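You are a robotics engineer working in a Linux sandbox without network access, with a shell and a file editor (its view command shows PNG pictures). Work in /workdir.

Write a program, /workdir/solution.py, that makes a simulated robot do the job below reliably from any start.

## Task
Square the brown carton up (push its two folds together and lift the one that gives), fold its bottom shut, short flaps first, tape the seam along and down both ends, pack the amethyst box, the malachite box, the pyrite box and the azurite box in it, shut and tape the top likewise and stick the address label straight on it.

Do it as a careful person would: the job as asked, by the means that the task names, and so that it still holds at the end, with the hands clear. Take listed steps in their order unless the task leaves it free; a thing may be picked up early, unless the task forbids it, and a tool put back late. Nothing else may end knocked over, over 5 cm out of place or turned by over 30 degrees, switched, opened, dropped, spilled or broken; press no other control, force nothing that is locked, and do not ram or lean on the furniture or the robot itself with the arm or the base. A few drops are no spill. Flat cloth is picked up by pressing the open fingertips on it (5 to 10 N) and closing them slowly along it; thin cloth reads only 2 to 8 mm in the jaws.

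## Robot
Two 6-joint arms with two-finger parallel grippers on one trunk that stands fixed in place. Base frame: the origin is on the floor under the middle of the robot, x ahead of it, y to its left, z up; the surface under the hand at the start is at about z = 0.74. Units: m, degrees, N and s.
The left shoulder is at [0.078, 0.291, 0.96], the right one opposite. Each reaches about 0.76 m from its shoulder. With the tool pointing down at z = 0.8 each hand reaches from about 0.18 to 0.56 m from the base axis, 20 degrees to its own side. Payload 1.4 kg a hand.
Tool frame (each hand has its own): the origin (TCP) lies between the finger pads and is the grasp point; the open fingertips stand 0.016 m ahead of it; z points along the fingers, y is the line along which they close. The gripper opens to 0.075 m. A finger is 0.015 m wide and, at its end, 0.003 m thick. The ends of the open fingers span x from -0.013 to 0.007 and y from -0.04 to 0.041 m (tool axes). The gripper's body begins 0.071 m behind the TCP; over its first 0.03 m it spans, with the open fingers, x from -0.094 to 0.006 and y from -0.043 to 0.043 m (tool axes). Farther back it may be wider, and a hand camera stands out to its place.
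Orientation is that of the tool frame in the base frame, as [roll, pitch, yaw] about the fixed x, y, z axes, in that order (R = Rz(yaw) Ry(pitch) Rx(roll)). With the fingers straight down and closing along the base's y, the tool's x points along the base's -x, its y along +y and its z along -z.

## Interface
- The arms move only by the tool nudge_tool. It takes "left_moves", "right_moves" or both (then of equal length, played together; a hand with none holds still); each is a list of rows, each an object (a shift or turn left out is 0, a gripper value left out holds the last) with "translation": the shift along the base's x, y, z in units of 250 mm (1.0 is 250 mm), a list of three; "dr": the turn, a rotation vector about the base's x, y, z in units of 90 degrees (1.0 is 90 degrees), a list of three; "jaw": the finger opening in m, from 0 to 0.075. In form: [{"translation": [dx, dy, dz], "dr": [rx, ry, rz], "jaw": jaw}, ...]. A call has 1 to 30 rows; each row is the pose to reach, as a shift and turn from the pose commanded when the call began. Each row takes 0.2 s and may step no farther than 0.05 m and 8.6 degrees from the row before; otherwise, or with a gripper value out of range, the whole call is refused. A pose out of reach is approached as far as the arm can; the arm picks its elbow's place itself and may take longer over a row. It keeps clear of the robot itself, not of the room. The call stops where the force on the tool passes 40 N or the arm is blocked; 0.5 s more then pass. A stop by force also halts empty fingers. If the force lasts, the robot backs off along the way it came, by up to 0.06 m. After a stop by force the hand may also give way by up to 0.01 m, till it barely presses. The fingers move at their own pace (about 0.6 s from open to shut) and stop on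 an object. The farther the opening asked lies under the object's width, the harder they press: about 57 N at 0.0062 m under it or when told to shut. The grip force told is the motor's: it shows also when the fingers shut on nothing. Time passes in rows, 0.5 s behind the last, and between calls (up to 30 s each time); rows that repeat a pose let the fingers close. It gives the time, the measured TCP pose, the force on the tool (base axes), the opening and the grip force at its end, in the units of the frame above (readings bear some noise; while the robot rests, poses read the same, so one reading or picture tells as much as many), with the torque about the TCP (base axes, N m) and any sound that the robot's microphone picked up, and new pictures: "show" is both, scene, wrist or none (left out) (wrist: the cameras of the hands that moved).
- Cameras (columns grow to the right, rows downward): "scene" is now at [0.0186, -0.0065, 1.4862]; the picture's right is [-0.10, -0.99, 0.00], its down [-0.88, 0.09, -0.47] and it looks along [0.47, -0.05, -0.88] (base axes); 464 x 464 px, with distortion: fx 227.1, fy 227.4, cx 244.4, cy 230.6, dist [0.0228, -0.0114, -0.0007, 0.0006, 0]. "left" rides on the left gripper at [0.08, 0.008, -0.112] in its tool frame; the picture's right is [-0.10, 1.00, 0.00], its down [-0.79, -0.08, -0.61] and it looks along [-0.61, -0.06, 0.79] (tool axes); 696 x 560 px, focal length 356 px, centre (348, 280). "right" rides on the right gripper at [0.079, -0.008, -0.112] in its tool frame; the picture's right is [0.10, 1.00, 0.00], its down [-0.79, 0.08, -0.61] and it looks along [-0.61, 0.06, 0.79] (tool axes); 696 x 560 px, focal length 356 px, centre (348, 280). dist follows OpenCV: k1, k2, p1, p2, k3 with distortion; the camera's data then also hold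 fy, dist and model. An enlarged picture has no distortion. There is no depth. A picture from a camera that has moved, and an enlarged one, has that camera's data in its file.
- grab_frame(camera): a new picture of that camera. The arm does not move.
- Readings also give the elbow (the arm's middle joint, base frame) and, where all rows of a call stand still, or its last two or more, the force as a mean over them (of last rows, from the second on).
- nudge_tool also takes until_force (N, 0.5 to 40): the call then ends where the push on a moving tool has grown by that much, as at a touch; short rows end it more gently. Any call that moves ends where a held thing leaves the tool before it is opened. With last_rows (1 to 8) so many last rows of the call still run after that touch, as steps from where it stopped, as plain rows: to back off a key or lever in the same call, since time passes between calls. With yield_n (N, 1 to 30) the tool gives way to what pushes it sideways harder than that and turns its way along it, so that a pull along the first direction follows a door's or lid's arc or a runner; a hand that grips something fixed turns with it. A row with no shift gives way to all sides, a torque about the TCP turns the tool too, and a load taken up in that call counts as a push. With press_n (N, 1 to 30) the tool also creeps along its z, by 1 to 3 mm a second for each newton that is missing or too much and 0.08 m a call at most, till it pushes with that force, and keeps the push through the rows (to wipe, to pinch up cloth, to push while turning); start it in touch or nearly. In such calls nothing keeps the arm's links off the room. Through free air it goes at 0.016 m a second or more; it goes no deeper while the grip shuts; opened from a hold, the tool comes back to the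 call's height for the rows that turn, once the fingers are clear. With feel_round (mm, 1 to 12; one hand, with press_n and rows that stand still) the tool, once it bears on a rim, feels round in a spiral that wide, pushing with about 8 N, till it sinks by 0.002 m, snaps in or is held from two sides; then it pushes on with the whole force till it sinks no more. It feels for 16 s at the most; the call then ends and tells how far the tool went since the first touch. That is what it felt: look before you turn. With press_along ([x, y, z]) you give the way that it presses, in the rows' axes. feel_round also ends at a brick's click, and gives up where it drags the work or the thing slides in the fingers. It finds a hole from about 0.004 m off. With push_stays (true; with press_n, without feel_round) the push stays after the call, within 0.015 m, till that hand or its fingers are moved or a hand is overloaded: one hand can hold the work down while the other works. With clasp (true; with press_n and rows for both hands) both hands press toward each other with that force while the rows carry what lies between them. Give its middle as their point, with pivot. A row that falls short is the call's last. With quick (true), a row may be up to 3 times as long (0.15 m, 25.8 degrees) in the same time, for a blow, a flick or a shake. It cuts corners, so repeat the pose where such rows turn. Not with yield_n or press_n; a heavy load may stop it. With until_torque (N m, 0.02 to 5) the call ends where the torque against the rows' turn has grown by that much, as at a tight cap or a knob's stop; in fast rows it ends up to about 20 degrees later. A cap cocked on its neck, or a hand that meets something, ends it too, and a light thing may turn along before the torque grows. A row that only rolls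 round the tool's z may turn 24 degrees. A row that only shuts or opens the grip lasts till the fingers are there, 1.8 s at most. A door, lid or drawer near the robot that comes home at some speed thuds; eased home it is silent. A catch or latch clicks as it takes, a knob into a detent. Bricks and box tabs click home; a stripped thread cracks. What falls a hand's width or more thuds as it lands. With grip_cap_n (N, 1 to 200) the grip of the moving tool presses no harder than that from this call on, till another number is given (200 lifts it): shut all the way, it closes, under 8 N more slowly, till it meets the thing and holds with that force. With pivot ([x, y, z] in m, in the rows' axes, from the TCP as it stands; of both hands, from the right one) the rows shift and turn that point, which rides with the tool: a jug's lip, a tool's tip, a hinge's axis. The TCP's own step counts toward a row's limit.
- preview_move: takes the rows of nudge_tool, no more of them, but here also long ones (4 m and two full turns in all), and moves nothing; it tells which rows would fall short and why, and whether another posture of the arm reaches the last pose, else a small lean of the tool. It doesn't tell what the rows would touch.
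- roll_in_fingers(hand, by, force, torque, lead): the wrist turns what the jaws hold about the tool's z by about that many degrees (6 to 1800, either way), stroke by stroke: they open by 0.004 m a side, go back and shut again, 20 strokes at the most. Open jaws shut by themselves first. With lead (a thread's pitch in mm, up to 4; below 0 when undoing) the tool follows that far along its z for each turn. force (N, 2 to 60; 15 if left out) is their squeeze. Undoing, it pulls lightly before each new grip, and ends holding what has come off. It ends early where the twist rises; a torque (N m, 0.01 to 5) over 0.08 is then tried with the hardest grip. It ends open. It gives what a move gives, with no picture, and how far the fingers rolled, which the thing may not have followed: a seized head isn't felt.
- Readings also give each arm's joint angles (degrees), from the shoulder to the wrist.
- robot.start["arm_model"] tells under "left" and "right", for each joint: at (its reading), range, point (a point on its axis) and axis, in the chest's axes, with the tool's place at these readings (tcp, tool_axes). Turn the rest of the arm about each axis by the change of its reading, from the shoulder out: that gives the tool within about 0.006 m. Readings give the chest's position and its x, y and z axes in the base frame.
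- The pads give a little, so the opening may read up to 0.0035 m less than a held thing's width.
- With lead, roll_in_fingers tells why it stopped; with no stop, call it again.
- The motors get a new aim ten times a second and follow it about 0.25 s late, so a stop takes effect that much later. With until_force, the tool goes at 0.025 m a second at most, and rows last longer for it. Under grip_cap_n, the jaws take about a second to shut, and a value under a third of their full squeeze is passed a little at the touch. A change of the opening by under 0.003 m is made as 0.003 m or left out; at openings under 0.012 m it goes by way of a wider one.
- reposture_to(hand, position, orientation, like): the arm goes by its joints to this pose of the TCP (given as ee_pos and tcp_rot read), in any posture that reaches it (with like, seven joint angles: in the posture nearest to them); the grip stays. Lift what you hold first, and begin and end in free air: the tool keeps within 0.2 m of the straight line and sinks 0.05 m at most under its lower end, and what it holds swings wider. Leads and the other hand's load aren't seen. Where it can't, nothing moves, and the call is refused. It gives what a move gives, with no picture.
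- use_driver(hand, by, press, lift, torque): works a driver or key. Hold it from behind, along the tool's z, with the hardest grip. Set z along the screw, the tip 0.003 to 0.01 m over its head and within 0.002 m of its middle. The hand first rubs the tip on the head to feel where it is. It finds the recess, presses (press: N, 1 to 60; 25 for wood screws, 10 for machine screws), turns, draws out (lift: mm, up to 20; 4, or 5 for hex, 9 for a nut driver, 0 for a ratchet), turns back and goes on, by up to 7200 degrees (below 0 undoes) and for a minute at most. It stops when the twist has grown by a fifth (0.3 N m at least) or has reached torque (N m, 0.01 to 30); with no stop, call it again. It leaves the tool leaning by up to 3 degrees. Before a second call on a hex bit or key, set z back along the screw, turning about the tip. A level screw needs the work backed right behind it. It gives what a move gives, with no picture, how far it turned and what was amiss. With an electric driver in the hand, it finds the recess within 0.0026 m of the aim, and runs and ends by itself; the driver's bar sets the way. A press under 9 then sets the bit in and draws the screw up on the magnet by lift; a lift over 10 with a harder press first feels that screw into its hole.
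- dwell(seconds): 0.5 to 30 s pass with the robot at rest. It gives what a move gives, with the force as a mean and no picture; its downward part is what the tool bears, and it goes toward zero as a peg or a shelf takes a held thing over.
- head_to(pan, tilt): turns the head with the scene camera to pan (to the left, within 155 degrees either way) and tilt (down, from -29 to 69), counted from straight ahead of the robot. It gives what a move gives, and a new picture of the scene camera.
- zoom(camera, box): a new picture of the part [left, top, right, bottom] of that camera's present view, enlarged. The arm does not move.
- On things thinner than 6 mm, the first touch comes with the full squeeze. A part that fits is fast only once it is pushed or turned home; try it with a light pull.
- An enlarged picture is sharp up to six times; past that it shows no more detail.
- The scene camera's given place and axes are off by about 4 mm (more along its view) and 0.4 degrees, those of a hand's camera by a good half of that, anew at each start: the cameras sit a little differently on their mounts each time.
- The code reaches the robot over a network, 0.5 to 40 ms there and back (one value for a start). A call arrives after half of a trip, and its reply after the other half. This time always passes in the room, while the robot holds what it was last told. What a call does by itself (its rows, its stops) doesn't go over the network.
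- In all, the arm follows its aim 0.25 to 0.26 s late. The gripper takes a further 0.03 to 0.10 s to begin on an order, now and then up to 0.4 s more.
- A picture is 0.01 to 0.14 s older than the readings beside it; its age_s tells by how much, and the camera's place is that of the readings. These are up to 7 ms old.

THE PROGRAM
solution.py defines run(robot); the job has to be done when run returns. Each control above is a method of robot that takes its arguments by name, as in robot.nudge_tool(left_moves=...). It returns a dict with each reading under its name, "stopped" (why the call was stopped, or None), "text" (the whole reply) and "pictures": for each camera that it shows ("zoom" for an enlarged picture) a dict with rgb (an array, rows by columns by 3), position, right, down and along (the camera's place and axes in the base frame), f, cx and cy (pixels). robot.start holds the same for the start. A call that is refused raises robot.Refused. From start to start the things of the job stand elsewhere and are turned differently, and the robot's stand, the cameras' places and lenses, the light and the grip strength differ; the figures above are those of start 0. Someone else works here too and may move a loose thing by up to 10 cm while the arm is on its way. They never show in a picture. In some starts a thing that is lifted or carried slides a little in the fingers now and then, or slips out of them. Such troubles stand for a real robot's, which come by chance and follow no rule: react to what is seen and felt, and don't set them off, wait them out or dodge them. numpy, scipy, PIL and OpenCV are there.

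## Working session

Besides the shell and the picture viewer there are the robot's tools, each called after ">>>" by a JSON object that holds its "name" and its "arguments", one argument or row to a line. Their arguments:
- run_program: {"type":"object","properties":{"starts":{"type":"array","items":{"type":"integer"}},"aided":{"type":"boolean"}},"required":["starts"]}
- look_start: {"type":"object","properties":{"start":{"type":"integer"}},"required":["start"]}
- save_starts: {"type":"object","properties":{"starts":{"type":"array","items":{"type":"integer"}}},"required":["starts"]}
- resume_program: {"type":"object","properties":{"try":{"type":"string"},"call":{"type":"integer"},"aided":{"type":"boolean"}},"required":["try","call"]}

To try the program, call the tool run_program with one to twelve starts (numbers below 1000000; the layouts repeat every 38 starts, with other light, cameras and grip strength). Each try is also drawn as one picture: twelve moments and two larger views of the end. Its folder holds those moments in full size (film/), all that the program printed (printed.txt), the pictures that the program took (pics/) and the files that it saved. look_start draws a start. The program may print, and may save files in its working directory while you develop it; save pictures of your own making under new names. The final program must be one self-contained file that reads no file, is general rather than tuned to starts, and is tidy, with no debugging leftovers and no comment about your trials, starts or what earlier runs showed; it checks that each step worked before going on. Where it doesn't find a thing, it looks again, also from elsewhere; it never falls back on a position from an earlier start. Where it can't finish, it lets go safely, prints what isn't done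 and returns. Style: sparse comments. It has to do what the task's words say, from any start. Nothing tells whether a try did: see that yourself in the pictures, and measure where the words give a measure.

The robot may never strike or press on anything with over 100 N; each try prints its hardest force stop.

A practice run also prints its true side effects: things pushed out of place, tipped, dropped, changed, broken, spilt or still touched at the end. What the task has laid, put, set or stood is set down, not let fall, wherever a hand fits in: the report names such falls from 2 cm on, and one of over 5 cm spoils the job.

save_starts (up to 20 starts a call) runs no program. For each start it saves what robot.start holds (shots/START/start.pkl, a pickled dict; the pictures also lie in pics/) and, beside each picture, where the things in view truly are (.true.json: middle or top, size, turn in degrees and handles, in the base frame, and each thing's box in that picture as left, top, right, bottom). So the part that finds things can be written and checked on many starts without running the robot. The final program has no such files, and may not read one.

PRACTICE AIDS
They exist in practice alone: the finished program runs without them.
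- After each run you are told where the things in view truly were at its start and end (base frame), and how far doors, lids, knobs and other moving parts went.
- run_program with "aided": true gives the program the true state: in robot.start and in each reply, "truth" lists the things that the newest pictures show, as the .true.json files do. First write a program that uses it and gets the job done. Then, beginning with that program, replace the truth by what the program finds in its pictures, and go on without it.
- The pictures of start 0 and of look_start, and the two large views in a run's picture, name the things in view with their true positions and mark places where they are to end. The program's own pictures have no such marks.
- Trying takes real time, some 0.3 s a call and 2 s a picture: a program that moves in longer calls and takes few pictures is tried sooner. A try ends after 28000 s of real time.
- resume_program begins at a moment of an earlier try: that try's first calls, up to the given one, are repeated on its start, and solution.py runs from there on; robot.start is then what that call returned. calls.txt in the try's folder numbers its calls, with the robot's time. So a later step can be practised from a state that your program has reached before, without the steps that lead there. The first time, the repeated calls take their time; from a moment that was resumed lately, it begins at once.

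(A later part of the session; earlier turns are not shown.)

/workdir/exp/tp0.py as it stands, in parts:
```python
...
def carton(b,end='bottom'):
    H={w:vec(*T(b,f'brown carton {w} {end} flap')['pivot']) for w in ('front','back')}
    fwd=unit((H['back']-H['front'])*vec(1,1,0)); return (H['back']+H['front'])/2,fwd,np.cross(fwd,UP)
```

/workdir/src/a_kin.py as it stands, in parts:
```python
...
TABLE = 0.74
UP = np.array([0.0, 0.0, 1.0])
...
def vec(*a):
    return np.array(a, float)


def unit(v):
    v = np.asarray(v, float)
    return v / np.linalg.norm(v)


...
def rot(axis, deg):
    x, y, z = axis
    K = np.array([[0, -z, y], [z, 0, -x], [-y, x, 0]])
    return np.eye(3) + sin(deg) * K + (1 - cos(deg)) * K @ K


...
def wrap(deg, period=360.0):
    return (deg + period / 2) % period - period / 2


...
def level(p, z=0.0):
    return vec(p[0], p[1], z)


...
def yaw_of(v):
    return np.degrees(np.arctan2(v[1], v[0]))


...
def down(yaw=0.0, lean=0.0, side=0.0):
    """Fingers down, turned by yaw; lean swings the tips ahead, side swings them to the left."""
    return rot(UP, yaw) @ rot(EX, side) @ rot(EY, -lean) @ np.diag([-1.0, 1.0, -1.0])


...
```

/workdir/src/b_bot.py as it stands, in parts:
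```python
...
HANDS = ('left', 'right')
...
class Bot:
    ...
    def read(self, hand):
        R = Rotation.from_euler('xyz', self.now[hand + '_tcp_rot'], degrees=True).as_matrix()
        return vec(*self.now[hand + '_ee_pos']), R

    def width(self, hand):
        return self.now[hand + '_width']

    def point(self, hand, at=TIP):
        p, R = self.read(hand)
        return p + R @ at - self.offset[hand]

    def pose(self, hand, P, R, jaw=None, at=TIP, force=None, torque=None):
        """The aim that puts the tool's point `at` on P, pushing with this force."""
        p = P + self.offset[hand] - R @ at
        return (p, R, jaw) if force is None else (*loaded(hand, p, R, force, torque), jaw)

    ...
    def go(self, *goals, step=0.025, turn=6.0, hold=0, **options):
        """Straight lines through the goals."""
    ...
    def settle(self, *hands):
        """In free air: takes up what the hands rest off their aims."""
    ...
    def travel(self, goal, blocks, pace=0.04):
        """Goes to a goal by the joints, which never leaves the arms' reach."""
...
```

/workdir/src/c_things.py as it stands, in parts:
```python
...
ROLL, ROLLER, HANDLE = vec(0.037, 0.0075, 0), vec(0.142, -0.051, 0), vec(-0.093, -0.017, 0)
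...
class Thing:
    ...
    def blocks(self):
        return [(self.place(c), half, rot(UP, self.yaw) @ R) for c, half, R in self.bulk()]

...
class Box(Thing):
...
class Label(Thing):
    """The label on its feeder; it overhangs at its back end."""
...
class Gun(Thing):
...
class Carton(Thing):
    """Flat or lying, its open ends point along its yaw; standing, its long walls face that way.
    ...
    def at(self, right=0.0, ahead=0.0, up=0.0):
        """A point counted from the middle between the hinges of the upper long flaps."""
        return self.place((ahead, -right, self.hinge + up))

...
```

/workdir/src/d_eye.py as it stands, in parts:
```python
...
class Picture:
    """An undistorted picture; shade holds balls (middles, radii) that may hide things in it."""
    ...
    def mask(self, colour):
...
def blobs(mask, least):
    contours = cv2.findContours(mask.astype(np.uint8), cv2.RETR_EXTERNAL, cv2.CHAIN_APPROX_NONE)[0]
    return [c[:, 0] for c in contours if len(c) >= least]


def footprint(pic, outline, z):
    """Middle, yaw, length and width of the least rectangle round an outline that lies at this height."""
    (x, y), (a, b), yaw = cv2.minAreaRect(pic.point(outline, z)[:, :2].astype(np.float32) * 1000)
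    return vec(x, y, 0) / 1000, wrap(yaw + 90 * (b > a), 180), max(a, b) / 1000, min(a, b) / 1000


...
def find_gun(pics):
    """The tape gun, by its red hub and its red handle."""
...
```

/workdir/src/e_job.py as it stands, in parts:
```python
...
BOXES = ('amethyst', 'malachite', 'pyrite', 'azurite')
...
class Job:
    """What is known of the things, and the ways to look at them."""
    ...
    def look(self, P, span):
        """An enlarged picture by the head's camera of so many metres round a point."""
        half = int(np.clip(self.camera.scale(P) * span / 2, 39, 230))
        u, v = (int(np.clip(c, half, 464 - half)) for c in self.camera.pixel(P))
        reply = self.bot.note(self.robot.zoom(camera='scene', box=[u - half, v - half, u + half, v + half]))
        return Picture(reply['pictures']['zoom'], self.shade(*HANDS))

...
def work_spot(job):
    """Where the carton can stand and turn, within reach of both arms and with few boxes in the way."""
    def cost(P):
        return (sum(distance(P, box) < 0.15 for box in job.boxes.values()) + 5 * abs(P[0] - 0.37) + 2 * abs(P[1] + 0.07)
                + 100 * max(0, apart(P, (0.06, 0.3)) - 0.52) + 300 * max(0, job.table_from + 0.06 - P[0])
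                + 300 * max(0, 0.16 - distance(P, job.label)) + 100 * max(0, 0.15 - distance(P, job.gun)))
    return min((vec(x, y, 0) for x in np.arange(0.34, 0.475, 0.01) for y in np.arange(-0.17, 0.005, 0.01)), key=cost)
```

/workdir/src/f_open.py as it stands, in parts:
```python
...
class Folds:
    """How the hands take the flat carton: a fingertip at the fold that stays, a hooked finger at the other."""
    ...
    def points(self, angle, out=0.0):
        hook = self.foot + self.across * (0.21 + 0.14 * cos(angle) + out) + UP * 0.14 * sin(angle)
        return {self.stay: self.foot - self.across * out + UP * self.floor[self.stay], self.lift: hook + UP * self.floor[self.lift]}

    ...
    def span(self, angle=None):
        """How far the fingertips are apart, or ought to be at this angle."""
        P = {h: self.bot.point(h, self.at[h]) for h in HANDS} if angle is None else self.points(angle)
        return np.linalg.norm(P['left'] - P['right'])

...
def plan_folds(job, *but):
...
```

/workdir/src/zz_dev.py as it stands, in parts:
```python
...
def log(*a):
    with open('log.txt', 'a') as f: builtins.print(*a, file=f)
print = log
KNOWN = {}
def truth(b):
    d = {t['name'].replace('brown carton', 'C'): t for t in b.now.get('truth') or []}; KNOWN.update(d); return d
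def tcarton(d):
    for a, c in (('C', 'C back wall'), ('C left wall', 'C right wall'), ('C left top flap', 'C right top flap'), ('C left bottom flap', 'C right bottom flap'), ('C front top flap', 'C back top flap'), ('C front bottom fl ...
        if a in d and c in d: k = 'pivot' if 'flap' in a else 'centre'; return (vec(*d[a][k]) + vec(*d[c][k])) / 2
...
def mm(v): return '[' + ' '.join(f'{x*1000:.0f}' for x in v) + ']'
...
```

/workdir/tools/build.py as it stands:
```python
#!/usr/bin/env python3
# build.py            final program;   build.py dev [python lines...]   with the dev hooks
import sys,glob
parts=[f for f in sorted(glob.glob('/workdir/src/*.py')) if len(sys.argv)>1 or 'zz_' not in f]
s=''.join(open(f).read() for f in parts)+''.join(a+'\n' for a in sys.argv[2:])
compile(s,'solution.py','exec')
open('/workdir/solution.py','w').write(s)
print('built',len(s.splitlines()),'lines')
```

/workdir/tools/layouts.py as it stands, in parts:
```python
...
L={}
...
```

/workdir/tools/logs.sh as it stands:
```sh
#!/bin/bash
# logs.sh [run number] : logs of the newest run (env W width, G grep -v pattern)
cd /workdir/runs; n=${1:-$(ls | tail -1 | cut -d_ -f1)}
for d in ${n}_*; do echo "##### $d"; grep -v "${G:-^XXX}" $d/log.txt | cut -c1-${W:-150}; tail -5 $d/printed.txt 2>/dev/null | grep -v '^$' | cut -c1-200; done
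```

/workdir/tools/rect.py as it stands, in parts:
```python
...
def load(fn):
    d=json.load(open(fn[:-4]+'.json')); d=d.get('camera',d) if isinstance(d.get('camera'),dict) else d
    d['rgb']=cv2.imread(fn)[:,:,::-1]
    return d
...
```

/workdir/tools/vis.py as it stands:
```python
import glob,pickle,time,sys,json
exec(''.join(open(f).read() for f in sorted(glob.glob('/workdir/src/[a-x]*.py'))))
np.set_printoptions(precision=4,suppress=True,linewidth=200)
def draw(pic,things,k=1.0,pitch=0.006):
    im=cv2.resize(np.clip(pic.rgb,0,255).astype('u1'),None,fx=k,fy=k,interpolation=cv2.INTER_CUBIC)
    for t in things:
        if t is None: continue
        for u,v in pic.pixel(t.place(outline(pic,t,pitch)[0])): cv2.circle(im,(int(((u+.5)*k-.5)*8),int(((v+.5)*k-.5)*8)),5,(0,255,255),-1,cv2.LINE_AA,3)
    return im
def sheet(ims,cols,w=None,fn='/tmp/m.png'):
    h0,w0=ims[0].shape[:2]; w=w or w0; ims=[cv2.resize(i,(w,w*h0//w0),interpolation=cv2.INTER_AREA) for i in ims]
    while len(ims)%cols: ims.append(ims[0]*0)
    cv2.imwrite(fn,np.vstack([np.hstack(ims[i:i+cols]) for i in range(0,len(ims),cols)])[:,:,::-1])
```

>>> {"name": "run_program", "arguments": {
  "starts": [1],
  "aided": true
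}}

```text
start 1: the program ran to its end; ended at 219 s after 196 calls; force stops 0; side effects: none; picture: runs/069_start1/film.png
truly, at the start (base frame, m): brown carton middle [0.452, -0.073, 0.742], turned -83.0 degrees; amethyst box middle [0.296, 0.078, 0.757], turned -148.0 degrees; brown carton inside top [0.41, -0.078, 0.813], turned -83.0 degrees; malachite box middle [0.474, 0.156, 0.757], turned 132.0 degrees; pyrite box middle [0.358, 0.169, 0.757], turned 94.0 degrees; azurite box middle [0.402, 0.293, 0.757], turned 99.0 degrees; address label middle [0.574, 0.171, 0.815], turned -89.0 degrees; brown carton left bottom flap middle [0.368, -0.048, 0.748], turned to 0.0 degrees (shut 90.0, open 0.0); brown carton front bottom flap middle [0.369, -0.083, 0.742], turned to 0.0 degrees (shut 90.0, open 0.0); brown carton left wall middle [0.448, -0.038, 0.748], turned to 2.0 degrees (shut 90.0, open 0.0); brown carton back bottom flap middle [0.385, -0.222, 0.751], turned to 0.0 degrees (shut 90.0, open 0.0); brown carton left top flap middle [0.527, -0.029, 0.748], turned to 0.0 degrees (shut 90.0, open 0.0); brown carton back wall middle [0.468, -0.212, 0.751], turned to 178.0 degrees (shut 90.0, open 0.0); brown carton front top flap middle [0.535, -0.063, 0.742], turned to 0.0 degrees (shut 90.0, open 0.0); label feeder middle [0.6, 0.172, 0.777], turned -89.0 degrees; brown carton back top flap middle [0.552, -0.202, 0.751], turned to 0.0 degrees (shut 90.0, open 0.0)
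truly, at the end (base frame, m): brown carton middle [0.458, -0.104, 0.742], turned -83.0 degrees; amethyst box middle [0.296, 0.078, 0.757], turned -148.0 degrees; brown carton inside top [0.417, -0.109, 0.813], turned -83.0 degrees; malachite box middle [0.474, 0.156, 0.757], turned 132.0 degrees; pyrite box middle [0.358, 0.169, 0.757], turned 94.0 degrees; azurite box middle [0.402, 0.293, 0.757], turned 99.0 degrees; address label middle [0.574, 0.171, 0.815], turned -89.0 degrees; brown carton back wall middle [0.475, -0.243, 0.751], turned to 178.0 degrees (shut 90.0, open 0.0); brown carton back bottom flap middle [0.392, -0.253, 0.751], turned to 0.0 degrees (shut 90.0, open 0.0); brown carton left wall middle [0.454, -0.069, 0.748], turned to 2.0 degrees (shut 90.0, open 0.0); brown carton back top flap middle [0.558, -0.233, 0.751], turned to 0.0 degrees (shut 90.0, open 0.0); brown carton left bottom flap middle [0.375, -0.079, 0.748], turned to 0.0 degrees (shut 90.0, open 0.0); brown carton left top flap middle [0.533, -0.06, 0.748], turned to 0.0 degrees (shut 90.0, open 0.0); brown carton front bottom flap middle [0.375, -0.114, 0.742], turned to 0.0 degrees (shut 90.0, open 0.0); brown carton front top flap middle [0.542, -0.094, 0.742], turned to -0.0 degrees (shut 90.0, open 0.0); label feeder middle [0.6, 0.172, 0.777], turned -89.0 degrees
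truly, parts that move: brown carton left bottom flap turns from 90 (shut) to 0 (open) degrees: 0 at the start, 0 to 0 on the way, 0 at the end; brown carton front bottom flap turns from 90 (shut) to 0 (open) degrees: 0 at the start, 0 to 0 on the way, 0 at the end; brown carton left wall turns from 90 (shut) to 0 (open) degrees: 2 at the start, 2 to 6.3 on the way, 2 at the end; brown carton back bottom flap turns from 90 (shut) to 0 (open) degrees: 0 at the start, 0 to 0 on the way, 0 at the end; brown carton left top flap turns from 90 (shut) to 0 (open) degrees: 0 at the start, 0 to 0 on the way, 0 at the end; brown carton back wall turns from 90 (shut) to 0 (open) degrees: 178 at the start, 173.7 to 178 on the way, 178 at the end; brown carton front top flap turns from 90 (shut) to 0 (open) degrees: 0 at the start, 0 to 0 on the way, -0 at the end; brown carton back top flap turns from 90 (shut) to 0 (open) degrees: 0 at the start, 0 to 0 on the way, 0 at the end
```

```bash
cd /workdir && tools/logs.sh
```

```text
##### 069_start1
== 0 survey t=0.0
  cam [5 2] flat [456 -143] 7 False spot [370 -80] edge 0.25 gun [516 -537] 3
== 1 test t=5.2
along -0.009999999999999995 lean 0
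sl14 h5 it4 h0 4.5 c4.6 a2.0 sp335| c6.4 a3.6 sp321 W2 W2 W2 -> W2
sl14 h7 it9 h0 7.5 c7.8 a2.0 sp335| c8.2 a3.2 sp321 W2 W2 W5 -> W2
sl14 h9 it3 h0 8.9 c8.9 a2.4 sp334| c11.2 a3.8 sp321 W2 W3 W6 -> W2
sl14 h11 it3 h0 10.9 c11.7 a1.5 sp334| c24.3 a32.0 sp180 W2 W2 W2 -> W2
sl24 h5 it1 h0 4.5 c4.5 a2.9 sp334| c13.5 a32.5 sp194 W2 W2 W2 -> W2
sl24 h7 it3 h0 6.4 c6.6 a1.7 sp333| c17.5 a32.3 sp197 W2 W2 W2 -> W2
sl24 h9 it3 h0 9.2 c9.2 a1.9 sp334| c19.9 a33.4 sp194 W2 W2 W2 -> W2
sl24 h11 it5 h0 11.6 c11.6 a2.1 sp337| c23.2 a32.3 sp195 W2 W2 W2 -> W2
sl34 h5 it2 h0 5.2 c5.2 a2.0 sp341| c14.8 a29.1 sp209 W2 W2 W2 -> W2
sl34 h7 it4 h0 6.7 c6.7 a1.7 sp344| c19.7 a31.0 sp207 W2 W2 W2 -> W2
sl34 h9 it8 h0 9.5 c9.6 a2.1 sp342| c19.4 a31.7 sp209 W2 W2 W2 -> W2
sl34 h11 it4 h0 10.7 c10.8 a1.9 sp339| c24.2 a30.3 sp208 W2 W2 W2 -> W2
end 218.8 C[466 -174 746] y-83 t0 W2 B0/?/0/0 T0/?/-0/0
```

```bash
cd /workdir && cat > exp/gr1.py <<'E'
def test(job):
    bot=job.bot; f0=plan_folds(job); stay,lift=f0.stay,f0.lift
    P=dict(slant=16)
    class F(Folds):
        def goal(self, angle, force=0.0, out=0.0, up=0.0, bear=0.0):
            g=Folds.goal(self,angle,force,out,up,bear); Q=self.points(angle,out)
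            g[stay]=bot.pose(stay,Q[stay]+UP*up,down(self.yaw,self.lean,-P['slant']*self.side),0,self.at[stay],self.across*force-UP*bear)
            return g
    def W():
        d=truth(bot); return d['C left wall']['now'] if 'C left wall' in d else -1
    def z(h): return (bot.point(h,folds.at[h])[2]-TABLE)
    folds=F(bot,job.carton,f0.along,LEAN)
    job.travel(folds.goal(0,out=0.012,up=0.05)); bot.settle(*HANDS)
    job.look(level(job.carton.centre,0.76),0.5)
    for slant in SLANTS:
        P['slant']=slant; row=''
        for hh in HEIGHTS:
            m=tcarton(truth(bot))
            folds=F(bot,replace(job.carton,centre=level(m-KNOWN['cam'])),f0.along,LEAN)
            folds.floor={h:0.0 for h in HANDS}
            bot.go(folds.goal(0,out=0.012,up=0.015)); bot.go(folds.goal(0,out=0.012,up=-0.012),step=0.007)
            base={h:z(h) for h in HANDS}
            folds.floor={stay:base[stay],lift:base[lift]+hh}
            for it in range(10):
                bot.go({lift:folds.goal(0,out=0.003)[lift]})
                miss=base[lift]+hh-z(lift)
                if abs(miss)<0.0008: break
                folds.floor[lift]+=np.clip(miss*0.8,-0.003,0.003)
            h0=z(lift)-base[lift]
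            bot.go({stay:folds.goal(0,0,out=0.008,bear=BEAR)[stay]},{stay:folds.goal(0,4,out=-0.008,bear=BEAR)[stay]},step=0.006)
            s=f'sl{slant} h{h0*1000:.1f} a{(z(stay)-base[stay])*1000:.1f} sp{folds.span()*1000:.0f}|'
            for f in (5,10,16):
                bot.go(folds.goal(0,f,bear=BEAR),step=0.012,turn=4)
                if folds.span()<0.305: s+=f' SLIP{f} c{(z(lift)-base[lift])*1000:.0f} a{(z(stay)-base[stay])*1000:.0f}'; break
            else:
                s+=f' c{(z(lift)-base[lift])*1000:.1f} a{(z(stay)-base[stay])*1000:.1f} sp{folds.span()*1000:.0f} W{W():.0f}'
                for a in (3,6):
                    bot.go(folds.goal(a,16,bear=BEAR),step=0.012,turn=4); s+=f' W{W():.0f}'
                bot.go(folds.goal(0,10,bear=3),step=0.012,turn=4)
            bot.go(folds.goal(0,0),folds.goal(0,0,out=0.012),folds.goal(0,0,out=0.015,up=0.02),step=0.012,turn=4)
            log(s,mm(m))
SLANTS=(14,24,34); HEIGHTS=(0.005,0.007,0.009,0.011); LEAN=0; BEAR=6
STEPS=(survey,test)
E
python3 tools/build.py dev "$(cat exp/gr1.py)"
```

```text
built 1356 lines
```

>>> {"name": "run_program", "arguments": {
  "starts": [1,7],
  "aided": true
}}

```text
start 1: the program ran to its end; ended at 172 s after 138 calls; force stops 0; side effects: swap label is still touched; picture: runs/070_start1/film.png
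truly, at the start (base frame, m): brown carton middle [0.452, -0.073, 0.742], turned -83.0 degrees; amethyst box middle [0.296, 0.078, 0.757], turned -148.0 degrees; brown carton inside top [0.41, -0.078, 0.813], turned -83.0 degrees; malachite box middle [0.474, 0.156, 0.757], turned 132.0 degrees; pyrite box middle [0.358, 0.169, 0.757], turned 94.0 degrees; azurite box middle [0.402, 0.293, 0.757], turned 99.0 degrees; address label middle [0.574, 0.171, 0.815], turned -89.0 degrees; brown carton left bottom flap middle [0.368, -0.048, 0.748], turned to 0.0 degrees (shut 90.0, open 0.0); brown carton front bottom flap middle [0.369, -0.083, 0.742], turned to 0.0 degrees (shut 90.0, open 0.0); brown carton left wall middle [0.448, -0.038, 0.748], turned to 2.0 degrees (shut 90.0, open 0.0); brown carton back bottom flap middle [0.385, -0.222, 0.751], turned to 0.0 degrees (shut 90.0, open 0.0); brown carton left top flap middle [0.527, -0.029, 0.748], turned to 0.0 degrees (shut 90.0, open 0.0); brown carton back wall middle [0.468, -0.212, 0.751], turned to 178.0 degrees (shut 90.0, open 0.0); brown carton front top flap middle [0.535, -0.063, 0.742], turned to 0.0 degrees (shut 90.0, open 0.0); label feeder middle [0.6, 0.172, 0.777], turned -89.0 degrees; brown carton back top flap middle [0.552, -0.202, 0.751], turned to 0.0 degrees (shut 90.0, open 0.0)
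truly, at the end (base frame, m): brown carton middle [0.451, 0.016, 0.742], turned -95.0 degrees; amethyst box middle [0.287, 0.082, 0.757], turned -139.0 degrees; brown carton inside top [0.409, 0.02, 0.813], turned -95.0 degrees; malachite box middle [0.49, 0.154, 0.757], turned 146.0 degrees; pyrite box middle [0.364, 0.191, 0.757], turned 81.0 degrees; azurite box middle [0.402, 0.293, 0.757], turned 99.0 degrees; address label middle [0.534, 0.248, 0.779], turned 118.0 degrees; brown carton right wall middle [0.436, -0.158, 0.744], turned to 2.0 degrees (shut 90.0, open 0.0); brown carton left bottom flap middle [0.374, 0.058, 0.749], turned to -1.3 degrees (shut 90.0, open 0.0); brown carton right top flap middle [0.516, -0.165, 0.744], turned to 0.0 degrees (shut 90.0, open 0.0); brown carton back wall middle [0.439, -0.123, 0.751], turned to 178.0 degrees (shut 90.0, open 0.0); brown carton left wall middle [0.454, 0.051, 0.748], turned to 2.0 degrees (shut 90.0, open 0.0); brown carton right bottom flap middle [0.356, -0.151, 0.744], turned to -0.0 degrees (shut 90.0, open 0.0); brown carton back top flap middle [0.523, -0.13, 0.751], turned to 0.0 degrees (shut 90.0, open 0.0); brown carton front bottom flap middle [0.368, 0.023, 0.742], turned to 0.1 degrees (shut 90.0, open 0.0); brown carton back bottom flap middle [0.356, -0.116, 0.75], turned to 0.1 degrees (shut 90.0, open 0.0)
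truly, parts that move: brown carton left bottom flap turns from 90 (shut) to 0 (open) degrees: 0 at the start, -1.5 to 0 on the way, -1.3 at the end; brown carton front bottom flap turns from 90 (shut) to 0 (open) degrees: 0 at the start, -0.1 to 0.1 on the way, 0.1 at the end; brown carton left wall turns from 90 (shut) to 0 (open) degrees: 2 at the start, 2 to 6.6 on the way, 2 at the end; brown carton back bottom flap turns from 90 (shut) to 0 (open) degrees: 0 at the start, 0 to 0.1 on the way, 0.1 at the end; brown carton left top flap turns from 90 (shut) to 0 (open) degrees: 0 at the start, 0 to 0.4 on the way, 0.2 at the end; brown carton back wall turns from 90 (shut) to 0 (open) degrees: 178 at the start, 173.4 to 178 on the way, 178 at the end; brown carton front top flap turns from 90 (shut) to 0 (open) degrees: 0 at the start, 0 to 0.2 on the way, 0.2 at the end; brown carton back top flap turns from 90 (shut) to 0 (open) degrees: 0 at the start, 0 to 0 on the way, 0 at the end

start 7: the program ran to its end; ended at 169 s after 138 calls; force stops 0; side effects: none; picture: runs/070_start7/film.png
truly, at the start (base frame, m): amethyst box middle [0.317, 0.057, 0.757], turned 73.0 degrees; brown carton inside top [0.517, -0.192, 0.813], turned 103.0 degrees; malachite box middle [0.416, 0.266, 0.757], turned 102.0 degrees; pyrite box middle [0.625, -0.034, 0.757], turned -27.0 degrees; azurite box middle [0.45, 0.116, 0.757], turned 156.0 degrees; address label middle [0.581, 0.079, 0.815], turned -86.0 degrees; brown carton back top flap middle [0.362, -0.085, 0.751], turned to 0.0 degrees (shut 90.0, open 0.0); brown carton back wall middle [0.444, -0.066, 0.751], turned to 178.0 degrees (shut 90.0, open 0.0); brown carton front top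 flap middle [0.394, -0.221, 0.742], turned to 0.0 degrees (shut 90.0, open 0.0); brown carton right wall middle [0.435, -0.031, 0.744], turned to 2.0 degrees (shut 90.0, open 0.0); brown carton left top flap middle [0.406, -0.254, 0.748], turned to 0.0 degrees (shut 90.0, open 0.0); brown carton left wall middle [0.484, -0.236, 0.748], turned to 2.0 degrees (shut 90.0, open 0.0); brown carton back bottom flap middle [0.525, -0.046, 0.751], turned to 0.0 degrees (shut 90.0, open 0.0); brown carton right bottom flap middle [0.513, -0.013, 0.744], turned to -0.0 degrees (shut 90.0, open 0.0); brown carton front bottom flap middle [0.558, -0.182, 0.742], turned to 0.0 degrees (shut 90.0, open 0.0); brown carton left bottom flap middle [0.562, -0.217, 0.748], turned to 0.0 degrees (shut 90.0, open 0.0)
truly, at the end (base frame, m): brown carton middle [0.451, -0.085, 0.742], turned 96.0 degrees; amethyst box middle [0.28, 0.161, 0.757], turned 128.0 degrees; brown carton inside top [0.493, -0.081, 0.814], turned 96.0 degrees; malachite box middle [0.416, 0.266, 0.757], turned 102.0 degrees; pyrite box middle [0.625, -0.034, 0.757], turned -27.0 degrees; azurite box middle [0.438, 0.183, 0.757], turned -174.0 degrees; address label middle [0.581, 0.079, 0.815], turned -86.0 degrees; brown carton right top flap middle [0.353, 0.081, 0.744], turned to 0.0 degrees (shut 90.0, open 0.0); brown carton back top flap middle [0.353, 0.045, 0.751], turned to -0.0 degrees (shut 90.0, open 0.0); brown carton right wall middle [0.433, 0.089, 0.744], turned to 2.0 degrees (shut 90.0, open 0.0); brown carton back wall middle [0.437, 0.054, 0.751], turned to 178.0 degrees (shut 90.0, open 0.0); brown carton left wall middle [0.455, -0.12, 0.748], turned to 2.0 degrees (shut 90.0, open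 0.0); brown carton left top flap middle [0.376, -0.128, 0.748], turned to 0.0 degrees (shut 90.0, open 0.0); brown carton left bottom flap middle [0.535, -0.111, 0.748], turned to 0.0 degrees (shut 90.0, open 0.0); brown carton right bottom flap middle [0.512, 0.098, 0.744], turned to -0.1 degrees (shut 90.0, open 0.0); brown carton front top flap middle [0.368, -0.094, 0.742], turned to 0.1 degrees (shut 90.0, open 0.0)
truly, parts that move: brown carton back top flap turns from 90 (shut) to 0 (open) degrees: 0 at the start, 0 to 0 on the way, -0 at the end; brown carton back wall turns from 90 (shut) to 0 (open) degrees: 178 at the start, 174.7 to 178 on the way, 178 at the end; brown carton front top flap turns from 90 (shut) to 0 (open) degrees: 0 at the start, 0 to 0.1 on the way, 0.1 at the end; brown carton right wall turns from 90 (shut) to 0 (open) degrees: 2 at the start, 2 to 5.3 on the way, 2 at the end; brown carton left top flap turns from 90 (shut) to 0 (open) degrees: 0 at the start, 0 to 0 on the way, 0 at the end; brown carton left wall turns from 90 (shut) to 0 (open) degrees: 2 at the start, 2 to 5.3 on the way, 2 at the end; brown carton back bottom flap turns from 90 (shut) to 0 (open) degrees: 0 at the start, 0 to 0.7 on the way, 0.6 at the end; brown carton right bottom flap turns from 90 (shut) to 0 (open) degrees: -0 at the start, -0.3 to -0 on the way, -0.1 at the end
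```

```bash
cd /workdir && tools/logs.sh
```

```text
##### 070_start1
== 0 survey t=0.0
  cam [5 2] flat [456 -143] 7 False spot [370 -80] edge 0.25 gun [516 -538] 3
== 1 test t=5.2
sl14 h4.8 a0.0 sp355| c6.7 a1.7 sp322 W2 W2 W2 [460 -142 746]
sl14 h6.6 a0.4 sp346| c8.9 a1.9 sp322 W2 W2 W6 [458 -128 746]
sl14 h8.5 a0.1 sp350| c12.4 a1.3 sp323 W2 W3 W4 [458 -120 746]
sl14 h10.8 a0.0 sp354| SLIP10 c17 a9 [458 -108 746]
sl24 h4.2 a-12.0 sp341| c7.8 a-13.2 sp324 W2 W2 W2 [467 -141 746]
sl24 h7.2 a-0.4 sp338| SLIP10 c15 a2 [473 -132 746]
sl24 h8.4 a-4.1 sp341| SLIP16 c13 a19 [470 -84 746]
sl24 h10.3 a-3.4 sp340| SLIP10 c14 a3 [462 -64 746]
sl34 h4.3 a-2.2 sp344| SLIP16 c12 a16 [455 -60 746]
sl34 h6.3 a-3.4 sp343| SLIP16 c14 a15 [450 -57 746]
sl34 h8.5 a-5.0 sp348| c11.7 a-1.7 sp331 W3 W3 W6 [433 -45 746]
sl34 h10.5 a-4.3 sp351| c11.8 a-3.1 sp335 W2 W3 W7 [442 -54 746]
end 171.7 C[445 -54 746] y-95 t0 W2 B-1/?/0/0 T0/?/0/0
##### 070_start7
== 0 survey t=0.0
  cam [1 5] flat [460 -143] 13 True spot [350 -140] edge 0.28 gun [479 -500] 35
== 1 test t=4.5
sl14 h5.1 a-0.0 sp358| c16.1 a0.1 sp327 W3 W3 W5 [460 -134 746]
sl14 h6.3 a-0.2 sp357| SLIP10 c31 a0 [462 -137 746]
sl14 h8.4 a0.5 sp354| c14.1 a0.2 sp327 W2 W2 W2 [460 -102 746]
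sl14 h10.8 a0.4 sp358| SLIP10 c33 a1 [462 -108 746]
sl24 h4.4 a0.2 sp351| c9.3 a0.4 sp326 W2 W2 W2 [456 -84 746]
sl24 h7.1 a0.4 sp353| c12.0 a0.9 sp327 W2 W2 W5 [457 -88 746]
sl24 h8.7 a-0.0 sp355| SLIP10 c30 a1 [458 -92 746]
sl24 h11.0 a-0.1 sp353| SLIP10 c31 a1 [451 -65 746]
sl34 h5.0 a0.3 sp359| c12.2 a1.3 sp327 W2 W2 W2 [447 -40 746]
sl34 h6.4 a0.3 sp358| c11.5 a0.9 sp328 W2 W2 W3 [449 -50 746]
sl34 h8.8 a-0.4 sp357| SLIP10 c29 a1 [450 -58 746]
sl34 h10.9 a0.1 sp357| SLIP10 c32 a1 [446 -34 746]
end 168.5 C[444 -16 746] W2 B0/-0/?/1 T0/0/0/-0
```

```bash
cd /workdir && cat > exp/gr2.py <<'E'
def test(job):
    bot=job.bot; f0=plan_folds(job); stay,lift=f0.stay,f0.lift
    P=dict(slant=16,sig=30,jaw=0.014)
    class F(Folds):
        def goal(self, angle, force=0.0, out=0.0, up=0.0, bear=0.0):
            Q=self.points(angle,out); push=unit(Q[stay]-Q[lift])*force
            return {stay:bot.pose(stay,Q[stay]+UP*up,down(self.yaw,self.lean,-P['slant']*self.side),0,self.at[stay],self.across*force-UP*bear),
                    lift:bot.pose(lift,Q[lift]+UP*up,down(self.yaw,self.lean,P['sig']*self.side),P['jaw'],self.at[lift],push-UP*bear*(angle==0))}
    def W():
        d=truth(bot); return d['C left wall']['now'] if 'C left wall' in d else -1
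    def z(h): return (bot.point(h,folds.at[h])[2]-TABLE)
    def mk(c):
        f=F(bot,c,f0.along,LEAN); f.at[lift]=vec(-0.003,(P['jaw']/2+0.003)*f.side,0.016); f.floor={stay:0.003,lift:0.010}; return f
    folds=mk(job.carton)
    job.travel(folds.goal(0,out=0.012,up=0.05)); bot.settle(*HANDS)
    job.look(level(job.carton.centre,0.76),0.5)
    for slant in SLANTS:
        P['slant']=slant
        for jaw in JAWS:
            P['jaw']=jaw
            m=tcarton(truth(bot)); folds=mk(replace(job.carton,centre=level(m-KNOWN['cam'])))
            bot.go(folds.goal(0,out=0.012,up=0.015),hold=2); bot.go(folds.goal(0,out=0.012,up=-0.012),step=0.007)
            base={h:z(h) for h in HANDS}; folds.floor=dict(base)
            s=f'sl{slant} w{bot.width(lift)*1000:.1f} b{base[lift]*1000:.0f},{base[stay]*1000:.0f}|'
            bot.go(folds.goal(0,2,out=0.0,bear=2.5),folds.goal(0,5,bear=3),step=0.008)
            for f in (8,12):
                bot.go(folds.goal(0,f,bear=BEAR),step=0.012,turn=4)
                s+=f' F{f} c{(z(lift)-base[lift])*1000:.0f} a{(z(stay)-base[stay])*1000:.0f} sp{folds.span()*1000:.0f} W{W():.0f}'
                if folds.span()<0.305: s+=' SLIP'; break
                bot.go(folds.goal(5,f,bear=BEAR),step=0.012,turn=4); s+=f' >c{(z(lift)-base[lift])*1000:.0f} W{W():.0f}'
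                if W()>4: break
            bot.go(folds.goal(0,5,bear=2),folds.goal(0,0),folds.goal(0,0,out=0.012),folds.goal(0,0,out=0.015,up=0.02),step=0.012,turn=4)
            log(s,mm(m[:2]))
SLANTS=(20,28,36); JAWS=(0.012,0.015,0.018); LEAN=0; BEAR=4
STEPS=(survey,test)
E
python3 tools/build.py dev "$(cat exp/gr2.py)"
```

```text
built 1348 lines
```

>>> {"name": "run_program", "arguments": {
  "starts": [1,7],
  "aided": true
}}

```text
start 1: the program ran to its end; ended at 94 s after 67 calls; force stops 0; side effects: none; picture: runs/071_start1/film.png
truly, at the start (base frame, m): brown carton middle [0.452, -0.073, 0.742], turned -83.0 degrees; amethyst box middle [0.296, 0.078, 0.757], turned -148.0 degrees; brown carton inside top [0.41, -0.078, 0.813], turned -83.0 degrees; malachite box middle [0.474, 0.156, 0.757], turned 132.0 degrees; pyrite box middle [0.358, 0.169, 0.757], turned 94.0 degrees; azurite box middle [0.402, 0.293, 0.757], turned 99.0 degrees; address label middle [0.574, 0.171, 0.815], turned -89.0 degrees; brown carton left bottom flap middle [0.368, -0.048, 0.748], turned to 0.0 degrees (shut 90.0, open 0.0); brown carton front bottom flap middle [0.369, -0.083, 0.742], turned to 0.0 degrees (shut 90.0, open 0.0); brown carton left wall middle [0.448, -0.038, 0.748], turned to 2.0 degrees (shut 90.0, open 0.0); brown carton back bottom flap middle [0.385, -0.222, 0.751], turned to 0.0 degrees (shut 90.0, open 0.0); brown carton left top flap middle [0.527, -0.029, 0.748], turned to 0.0 degrees (shut 90.0, open 0.0); brown carton back wall middle [0.468, -0.212, 0.751], turned to 178.0 degrees (shut 90.0, open 0.0); brown carton front top flap middle [0.535, -0.063, 0.742], turned to 0.0 degrees (shut 90.0, open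 0.0); label feeder middle [0.6, 0.172, 0.777], turned -89.0 degrees; brown carton back top flap middle [0.552, -0.202, 0.751], turned to 0.0 degrees (shut 90.0, open 0.0)
truly, at the end (base frame, m): brown carton middle [0.403, 0.072, 0.742], turned -118.0 degrees; amethyst box middle [0.261, 0.11, 0.757], turned -119.0 degrees; brown carton inside top [0.366, 0.092, 0.814], turned -118.0 degrees; malachite box middle [0.458, 0.197, 0.757], turned 141.0 degrees; pyrite box middle [0.388, 0.235, 0.757], turned 61.0 degrees; azurite box middle [0.408, 0.303, 0.757], turned 100.0 degrees; address label middle [0.574, 0.171, 0.815], turned -89.0 degrees; brown carton left bottom flap middle [0.348, 0.14, 0.748], turned to -0.1 degrees (shut 90.0, open 0.0); brown carton right top flap middle [0.393, -0.12, 0.744], turned to -0.0 degrees (shut 90.0, open 0.0); brown carton front bottom flap middle [0.329, 0.111, 0.742], turned to 0.2 degrees (shut 90.0, open 0.0); brown carton back top flap middle [0.413, -0.091, 0.75], turned to 0.5 degrees (shut 90.0, open 0.0); brown carton left wall middle [0.419, 0.103, 0.748], turned to 2.0 degrees (shut 90.0, open 0.0); brown carton right wall middle [0.322, -0.083, 0.744], turned to 2.0 degrees (shut 90.0, open 0.0); brown carton back wall middle [0.338, -0.052, 0.751], turned to 178.0 degrees (shut 90.0, open 0.0); brown carton left top flap middle [0.49, 0.066, 0.748], turned to 0.4 degrees (shut 90.0, open 0.0); brown carton front top flap middle [0.477, 0.033, 0.742], turned to -0.0 degrees (shut 90.0, open 0.0)
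truly, parts that move: brown carton left bottom flap turns from 90 (shut) to 0 (open) degrees: 0 at the start, -0.3 to 0.2 on the way, -0.1 at the end; brown carton front bottom flap turns from 90 (shut) to 0 (open) degrees: 0 at the start, 0 to 0.2 on the way, 0.2 at the end; brown carton left wall turns from 90 (shut) to 0 (open) degrees: 2 at the start, 2 to 2 on the way, 2 at the end; brown carton back bottom flap turns from 90 (shut) to 0 (open) degrees: 0 at the start, 0 to 0 on the way, 0 at the end; brown carton left top flap turns from 90 (shut) to 0 (open) degrees: 0 at the start, 0 to 0.5 on the way, 0.4 at the end; brown carton back wall turns from 90 (shut) to 0 (open) degrees: 178 at the start, 178 to 178 on the way, 178 at the end; brown carton front top flap turns from 90 (shut) to 0 (open) degrees: 0 at the start, -0.1 to 0 on the way, -0 at the end; brown carton back top flap turns from 90 (shut) to 0 (open) degrees: 0 at the start, 0 to 0.5 on the way, 0.5 at the end

start 7: the program ran to its end; ended at 104 s after 79 calls; force stops 0; side effects: none; picture: runs/071_start7/film.png
truly, at the start (base frame, m): amethyst box middle [0.317, 0.057, 0.757], turned 73.0 degrees; brown carton inside top [0.517, -0.192, 0.813], turned 103.0 degrees; malachite box middle [0.416, 0.266, 0.757], turned 102.0 degrees; pyrite box middle [0.625, -0.034, 0.757], turned -27.0 degrees; azurite box middle [0.45, 0.116, 0.757], turned 156.0 degrees; address label middle [0.581, 0.079, 0.815], turned -86.0 degrees; brown carton back top flap middle [0.362, -0.085, 0.751], turned to 0.0 degrees (shut 90.0, open 0.0); brown carton back wall middle [0.444, -0.066, 0.751], turned to 178.0 degrees (shut 90.0, open 0.0); brown carton front top flap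 middle [0.394, -0.221, 0.742], turned to 0.0 degrees (shut 90.0, open 0.0); brown carton right wall middle [0.435, -0.031, 0.744], turned to 2.0 degrees (shut 90.0, open 0.0); brown carton left top flap middle [0.406, -0.254, 0.748], turned to 0.0 degrees (shut 90.0, open 0.0); brown carton left wall middle [0.484, -0.236, 0.748], turned to 2.0 degrees (shut 90.0, open 0.0); brown carton back bottom flap middle [0.525, -0.046, 0.751], turned to 0.0 degrees (shut 90.0, open 0.0); brown carton right bottom flap middle [0.513, -0.013, 0.744], turned to -0.0 degrees (shut 90.0, open 0.0); brown carton front bottom flap middle [0.558, -0.182, 0.742], turned to 0.0 degrees (shut 90.0, open 0.0); brown carton left bottom flap middle [0.562, -0.217, 0.748], turned to 0.0 degrees (shut 90.0, open 0.0)
truly, at the end (base frame, m): brown carton middle [0.444, -0.077, 0.742], turned 99.0 degrees; amethyst box middle [0.296, 0.176, 0.757], turned 99.0 degrees; brown carton inside top [0.485, -0.07, 0.813], turned 99.0 degrees; malachite box middle [0.416, 0.266, 0.757], turned 102.0 degrees; pyrite box middle [0.625, -0.034, 0.757], turned -27.0 degrees; azurite box middle [0.395, 0.195, 0.757], turned 171.0 degrees; address label middle [0.581, 0.079, 0.815], turned -86.0 degrees; brown carton right top flap middle [0.337, 0.084, 0.744], turned to -0.0 degrees (shut 90.0, open 0.0); brown carton right wall middle [0.416, 0.096, 0.744], turned to 2.0 degrees (shut 90.0, open 0.0); brown carton back top flap middle [0.339, 0.048, 0.75], turned to 0.1 degrees (shut 90.0, open 0.0); brown carton back wall middle [0.422, 0.061, 0.751], turned to 178.0 degrees (shut 90.0, open 0.0); brown carton left wall middle [0.449, -0.112, 0.748], turned to 2.0 degrees (shut 90.0, open 0.0); brown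 carton left top flap middle [0.37, -0.124, 0.748], turned to 0.0 degrees (shut 90.0, open 0.0); brown carton right bottom flap middle [0.495, 0.109, 0.744], turned to -0.0 degrees (shut 90.0, open 0.0); brown carton left bottom flap middle [0.528, -0.099, 0.748], turned to 0.0 degrees (shut 90.0, open 0.0); brown carton front top flap middle [0.361, -0.09, 0.742], turned to 0.0 degrees (shut 90.0, open 0.0)
truly, parts that move: brown carton back top flap turns from 90 (shut) to 0 (open) degrees: 0 at the start, 0 to 0.1 on the way, 0.1 at the end; brown carton back wall turns from 90 (shut) to 0 (open) degrees: 178 at the start, 178 to 178 on the way, 178 at the end; brown carton front top flap turns from 90 (shut) to 0 (open) degrees: 0 at the start, 0 to 0 on the way, 0 at the end; brown carton right wall turns from 90 (shut) to 0 (open) degrees: 2 at the start, 2 to 2 on the way, 2 at the end; brown carton left top flap turns from 90 (shut) to 0 (open) degrees: 0 at the start, 0 to 0 on the way, 0 at the end; brown carton left wall turns from 90 (shut) to 0 (open) degrees: 2 at the start, 2 to 2 on the way, 2 at the end; brown carton back bottom flap turns from 90 (shut) to 0 (open) degrees: 0 at the start, 0 to 0.1 on the way, 0.1 at the end; brown carton right bottom flap turns from 90 (shut) to 0 (open) degrees: -0 at the start, -0 to -0 on the way, -0 at the end
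```

```bash
cd /workdir && tools/logs.sh
```

```text
##### 071_start1
== 0 survey t=0.0
  cam [5 2] flat [456 -143] 7 False spot [370 -80] edge 0.25 gun [516 -537] 3
== 1 test t=5.2
sl20 w11.0 b10,19| F8 c3 a8 sp290 W2 SLIP [460 -142]
sl20 w15.1 b12,22| F8 c4 a7 sp294 W2 SLIP [458 -118]
sl20 w18.1 b13,24| F8 c4 a7 sp294 W2 SLIP [455 -94]
sl28 w12.0 b11,25| F8 c2 a6 sp317 W2 >c7 W2 F12 c2 a13 sp290 W2 SLIP [455 -76]
sl28 w15.1 b12,20| F8 c1 a7 sp322 W2 >c7 W2 F12 c2 a15 sp294 W2 SLIP [442 -63]
sl28 w18.0 b14,13| F8 c2 a6 sp320 W2 >c14 W2 F12 c5 a14 sp276 W2 SLIP [428 -54]
sl36 w12.0 b11,22| F8 c1 a4 sp332 W2 >c10 W2 F12 c2 a13 sp302 W2 SLIP [409 -38]
sl36 w15.0 b12,26| F8 c1 a4 sp338 W2 >c10 W2 F12 c2 a11 sp307 W2 >c13 W2 [393 -21]
sl36 w18.0 b14,20| F8 c2 a5 sp329 W2 >c10 W2 F12 c4 a13 sp302 W2 SLIP [380 -4]
end 93.5 C[371 10 746] y-118 t0 W2 B-0/?/0/0 T0/?/-0/0
##### 071_start7
== 0 survey t=0.0
  cam [1 5] flat [459 -143] 13 True spot [350 -140] edge 0.28 gun [479 -501] 35
== 1 test t=4.5
sl20 w13.7 b16,-1| F8 c7 a1 sp325 W2 >c16 W2 F12 c8 a1 sp322 W2 >c15 W2 [460 -134]
sl20 w14.8 b17,-1| F8 c6 a0 sp335 W2 >c34 W2 F12 c28 a4 sp250 W2 SLIP [457 -128]
sl20 w17.4 b20,-1| F8 c5 a1 sp320 W2 >c17 W2 F12 c6 a1 sp317 W2 >c18 W2 [445 -70]
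sl28 w11.5 b17,-1| F8 c1 a1 sp337 W2 >c13 W2 F12 c2 a1 sp335 W2 >c15 W2 [442 -63]
sl28 w14.4 b19,-0| F8 c1 a1 sp335 W2 >c16 W2 F12 c6 a1 sp321 W2 >c16 W2 [444 -66]
sl28 w17.4 b23,-1| F8 c3 a1 sp321 W2 >c19 W2 F12 c4 a1 sp319 W2 >c17 W2 [442 -60]
sl36 w11.5 b20,-0| F8 c2 a1 sp326 W2 >c14 W2 F12 c3 a1 sp324 W2 >c15 W2 [440 -54]
sl36 w14.4 b24,-0| F8 c3 a1 sp324 W2 >c17 W2 F12 c3 a1 sp321 W2 >c16 W2 [440 -48]
sl36 w17.4 b31,-0| F8 c7 a1 sp308 W2 >c28 W2 F12 c19 a3 sp273 W2 SLIP [440 -41]
end 103.8 C[432 -8 746] W2 B0/-0/?/0 T0/-0/0/0
```

```bash
cd /workdir && cat tools/layouts.py | head -40; ls /tmp/*.pkl exp/*.pkl tools/*.pkl 2>/dev/null
```

```text
import json,glob,numpy as np
L={}
for s in range(38):
    d={}
    for f in glob.glob(f'/workdir/shots/{s}/pics/*.true.json'):
        for t in json.load(open(f))['things']: d[t['name']]=t
    L[s]=d
```

```bash
cd /workdir && cat > tools/jobs.py <<'E'
# exec after vis.py: JOBS[s] = offline Job of each layout (from the saved starts)
import os
class FakeRobot:
    def __init__(s,st): s.start=st
def mkjob(s):
    st=pickle.load(open(f'/workdir/shots/{s}/start.pkl','rb')); return Job(FakeRobot(st))
exec(open('/workdir/tools/layouts.py').read())
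E
python3 - <<'E'
exec(open('/workdir/tools/layouts.py').read())
for s in range(38):
    d=L[s]; print(s,sum(n+' box' in d for n in ('amethyst','malachite','pyrite','azurite')),'label' if 'address label' in d else '-',[k for k in d if 'gun' in k][:1],[k[13:] for k in d if 'wall' in k or k=='brown carton'])
E
ls runs | head -80 | tr '\n' ' '
```

```text
0 4 label [] ['', 'left wall', 'back wall']
1 4 label [] ['', 'left wall', 'back wall']
2 4 label [] ['', 'left wall', 'back wall']
3 4 label [] ['', 'left wall', 'back wall']
4 4 label [] ['', 'left wall', 'back wall']
5 4 label [] ['', 'left wall', 'back wall']
6 4 label [] ['', 'left wall', 'back wall']
7 4 label [] ['back wall', 'right wall', 'left wall']
8 4 label [] ['', 'back wall', 'left wall']
9 4 label [] ['', 'left wall', 'back wall']
10 4 label [] ['', 'left wall', 'back wall']
11 4 label [] ['', 'left wall', 'back wall']
12 4 label [] ['', 'left wall', 'back wall']
13 4 label [] ['', 'left wall', 'back wall']
14 4 label [] ['left wall', 'back wall']
15 4 label [] ['', 'left wall', 'back wall']
16 4 label [] ['', 'left wall', 'back wall']
17 4 label [] ['', 'left wall', 'back wall']
18 4 label ['red tape gun'] ['', 'right wall', 'back wall', 'left wall']
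19 4 label [] ['', 'left wall', 'back wall']
20 4 label [] ['', 'left wall', 'back wall']
21 4 label [] ['', 'left wall', 'back wall']
22 4 label [] ['', 'left wall', 'back wall']
23 4 label [] ['', 'left wall', 'back wall']
24 4 label [] ['', 'left wall', 'back wall']
25 4 label [] ['', 'left wall', 'back wall']
26 4 label [] ['', 'back wall', 'left wall']
27 4 label ['red tape gun'] ['', 'right wall', 'back wall']
28 4 label [] ['', 'left wall', 'back wall']
29 4 label [] ['', 'left wall', 'back wall']
30 4 label [] ['', 'left wall', 'back wall']
31 4 label [] ['', 'left wall', 'back wall']
32 4 label [] ['', 'left wall', 'back wall']
33 4 label [] ['', 'left wall', 'back wall']
34 4 label [] ['', 'left wall', 'back wall']
35 4 label [] ['', 'left wall', 'back wall']
36 4 label [] ['', 'left wall', 'back wall']
37 4 label [] ['', 'left wall', 'back wall']
002_start1 004_start0 005_start18 006_start14 006_start7 007_start18 008_start18 009_start25 010_start25 011_start25 012_start4 013_start4 014_start4 015_start4 016_start4 017_start4 018_start4 019_start4 020_start4 021_start4 022_start4 023_start4 024_start4 025_start4 026_start4 027_start4 028_start4 029_start4 030_start4 031_start4 032_start4 033_start4 034_start4 034_start45 035_start4 036_start4 037_start4 038_start4 039_start4 040_start4 041_start4 042_start4 043_start4 044_start4 045_start4 046_start4 047_start4 048_start0 048_start1 048_start2 048_start3 049_start4 050_start4 051_start0 051_start4 051_start7 052_start7 053_start0 054_start4 055_start0 055_start4 055_start7 056_start4 057_start4 058_start4 059_start4 060_start4 061_start4 062_start4 063_start4 064_start4 065_start4 066_start4 066_start7 067_start1 067_start4 067_start7 068_start1 068_start7 069_start1 
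```

```bash
cd /workdir && cat > tools/jobs.py <<'E'
# exec after vis.py: mkjob(s) = offline Job of a layout (from the saved starts)
import os
exec(open('/workdir/tools/layouts.py').read())
class FakeRobot:
    def __init__(s,st): s.start=st
GUNS=pickle.load(open('/workdir/tools/guns.pkl','rb')) if os.path.exists('/workdir/tools/guns.pkl') else {}
def mkjob(s):
    st=pickle.load(open(f'/workdir/shots/{s}/start.pkl','rb')); job=Job(FakeRobot(st)); d=L[s]
    job.boxes={n:Box(level(d[n+' box']['centre']),wrap(d[n+' box']['yaw'],180)) for n in BOXES}
    t=d['address label']; job.label=Label(level(t['centre']),t['yaw'])
    w=d['brown carton back wall']; B=vec(*w['pivot']); u=unit(level(vec(*w['centre'])-B))
    turned=bool(u[1]<0); job.carton=Carton(level(B+u*0.175),yaw_of(u*(-1 if turned else 1))-90,'flat',turned)
    if s in GUNS: job.gun=job.gun_home=Gun(*GUNS[s])
    job.table_from = min(c[0] - np.abs(R[0]) @ half for c, half, R in job.blocks(job.label))
    if job.gun: job.spot=work_spot(job)
    return job
E
python3 - <<'E'
exec(open('/workdir/tools/vis.py').read()); exec(open('/workdir/tools/jobs.py').read())
G={}
for s in range(38):
    st=pickle.load(open(f'/workdir/shots/{s}/start.pkl','rb')); d=dict(st['pictures']['scene'])
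    K=np.array([[d['f'],0,d['cx']],[0,d.get('fy',d['f']),d['cy']],[0,0,1]]); K2=np.array([[d['f']*2.5,0,d['cx']*2.5],[0,d['f']*2.5,d['cy']*2.5],[0,0,1]])
    m=cv2.initUndistortRectifyMap(K,np.array(d['dist'],float),None,K2,(1160,1160),cv2.CV_32FC1)
    d.update(rgb=cv2.remap(d['rgb'],*m,cv2.INTER_CUBIC),f=d['f']*2.5,cx=d['cx']*2.5,cy=d['cy']*2.5)
    pic=Picture(d); g=find_gun([pic])
    if g is None:
        reds=blobs(cv2.morphologyEx(pic.mask('red').astype('u1'),cv2.MORPH_OPEN,np.ones((5,5),'u1')),40)
        fs=[footprint(pic,r,0.795) for r in reds]; hub=[f for f in fs if f[0][1]<-0.3 and f[3]>0.04]
        if hub: g=Gun(max(hub,key=lambda f:f[0][0])[0]-rot(UP,20)@ROLL,20); print(s,'hub only',end='; ')
        else: print(s,'none',end='; '); g=Gun(vec(0.5,-0.48,0),20)
    G[s]=(g.centre,g.yaw)
pickle.dump(G,open('/workdir/tools/guns.pkl','wb'))
print([(s,*np.round(G[s][0][:2],2),round(G[s][1])) for s in (1,7,4)])
print([round(L[s]['address label']['yaw']) for s in range(38)])
E
```

```text
0 none; 1 none; 2 none; 3 none; 4 none; 5 none; 6 hub only; 7 none; 8 none; 9 hub only; 10 none; 11 none; 12 none; 13 none; 14 none; 15 none; 16 hub only; 17 none; 19 hub only; 20 none; 21 none; 22 none; 23 none; 24 hub only; 25 none; 26 none; 28 none; 30 hub only; 31 hub only; 32 none; 33 none; 34 hub only; 35 none; 36 none; 37 none; [(1, np.float64(0.5), np.float64(-0.48), 20), (7, np.float64(0.5), np.float64(-0.48), 20), (4, np.float64(0.5), np.float64(-0.48), 20)]
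[-74, -89, -108, -90, -90, -77, -102, -86, -98, -78, -104, -90, -81, -85, -73, -90, -77, -90, -90, -118, -85, -128, -119, -93, -72, -90, -82, -90, -111, -74, -91, -87, -90, -90, -96, -101, -101, -111]
```

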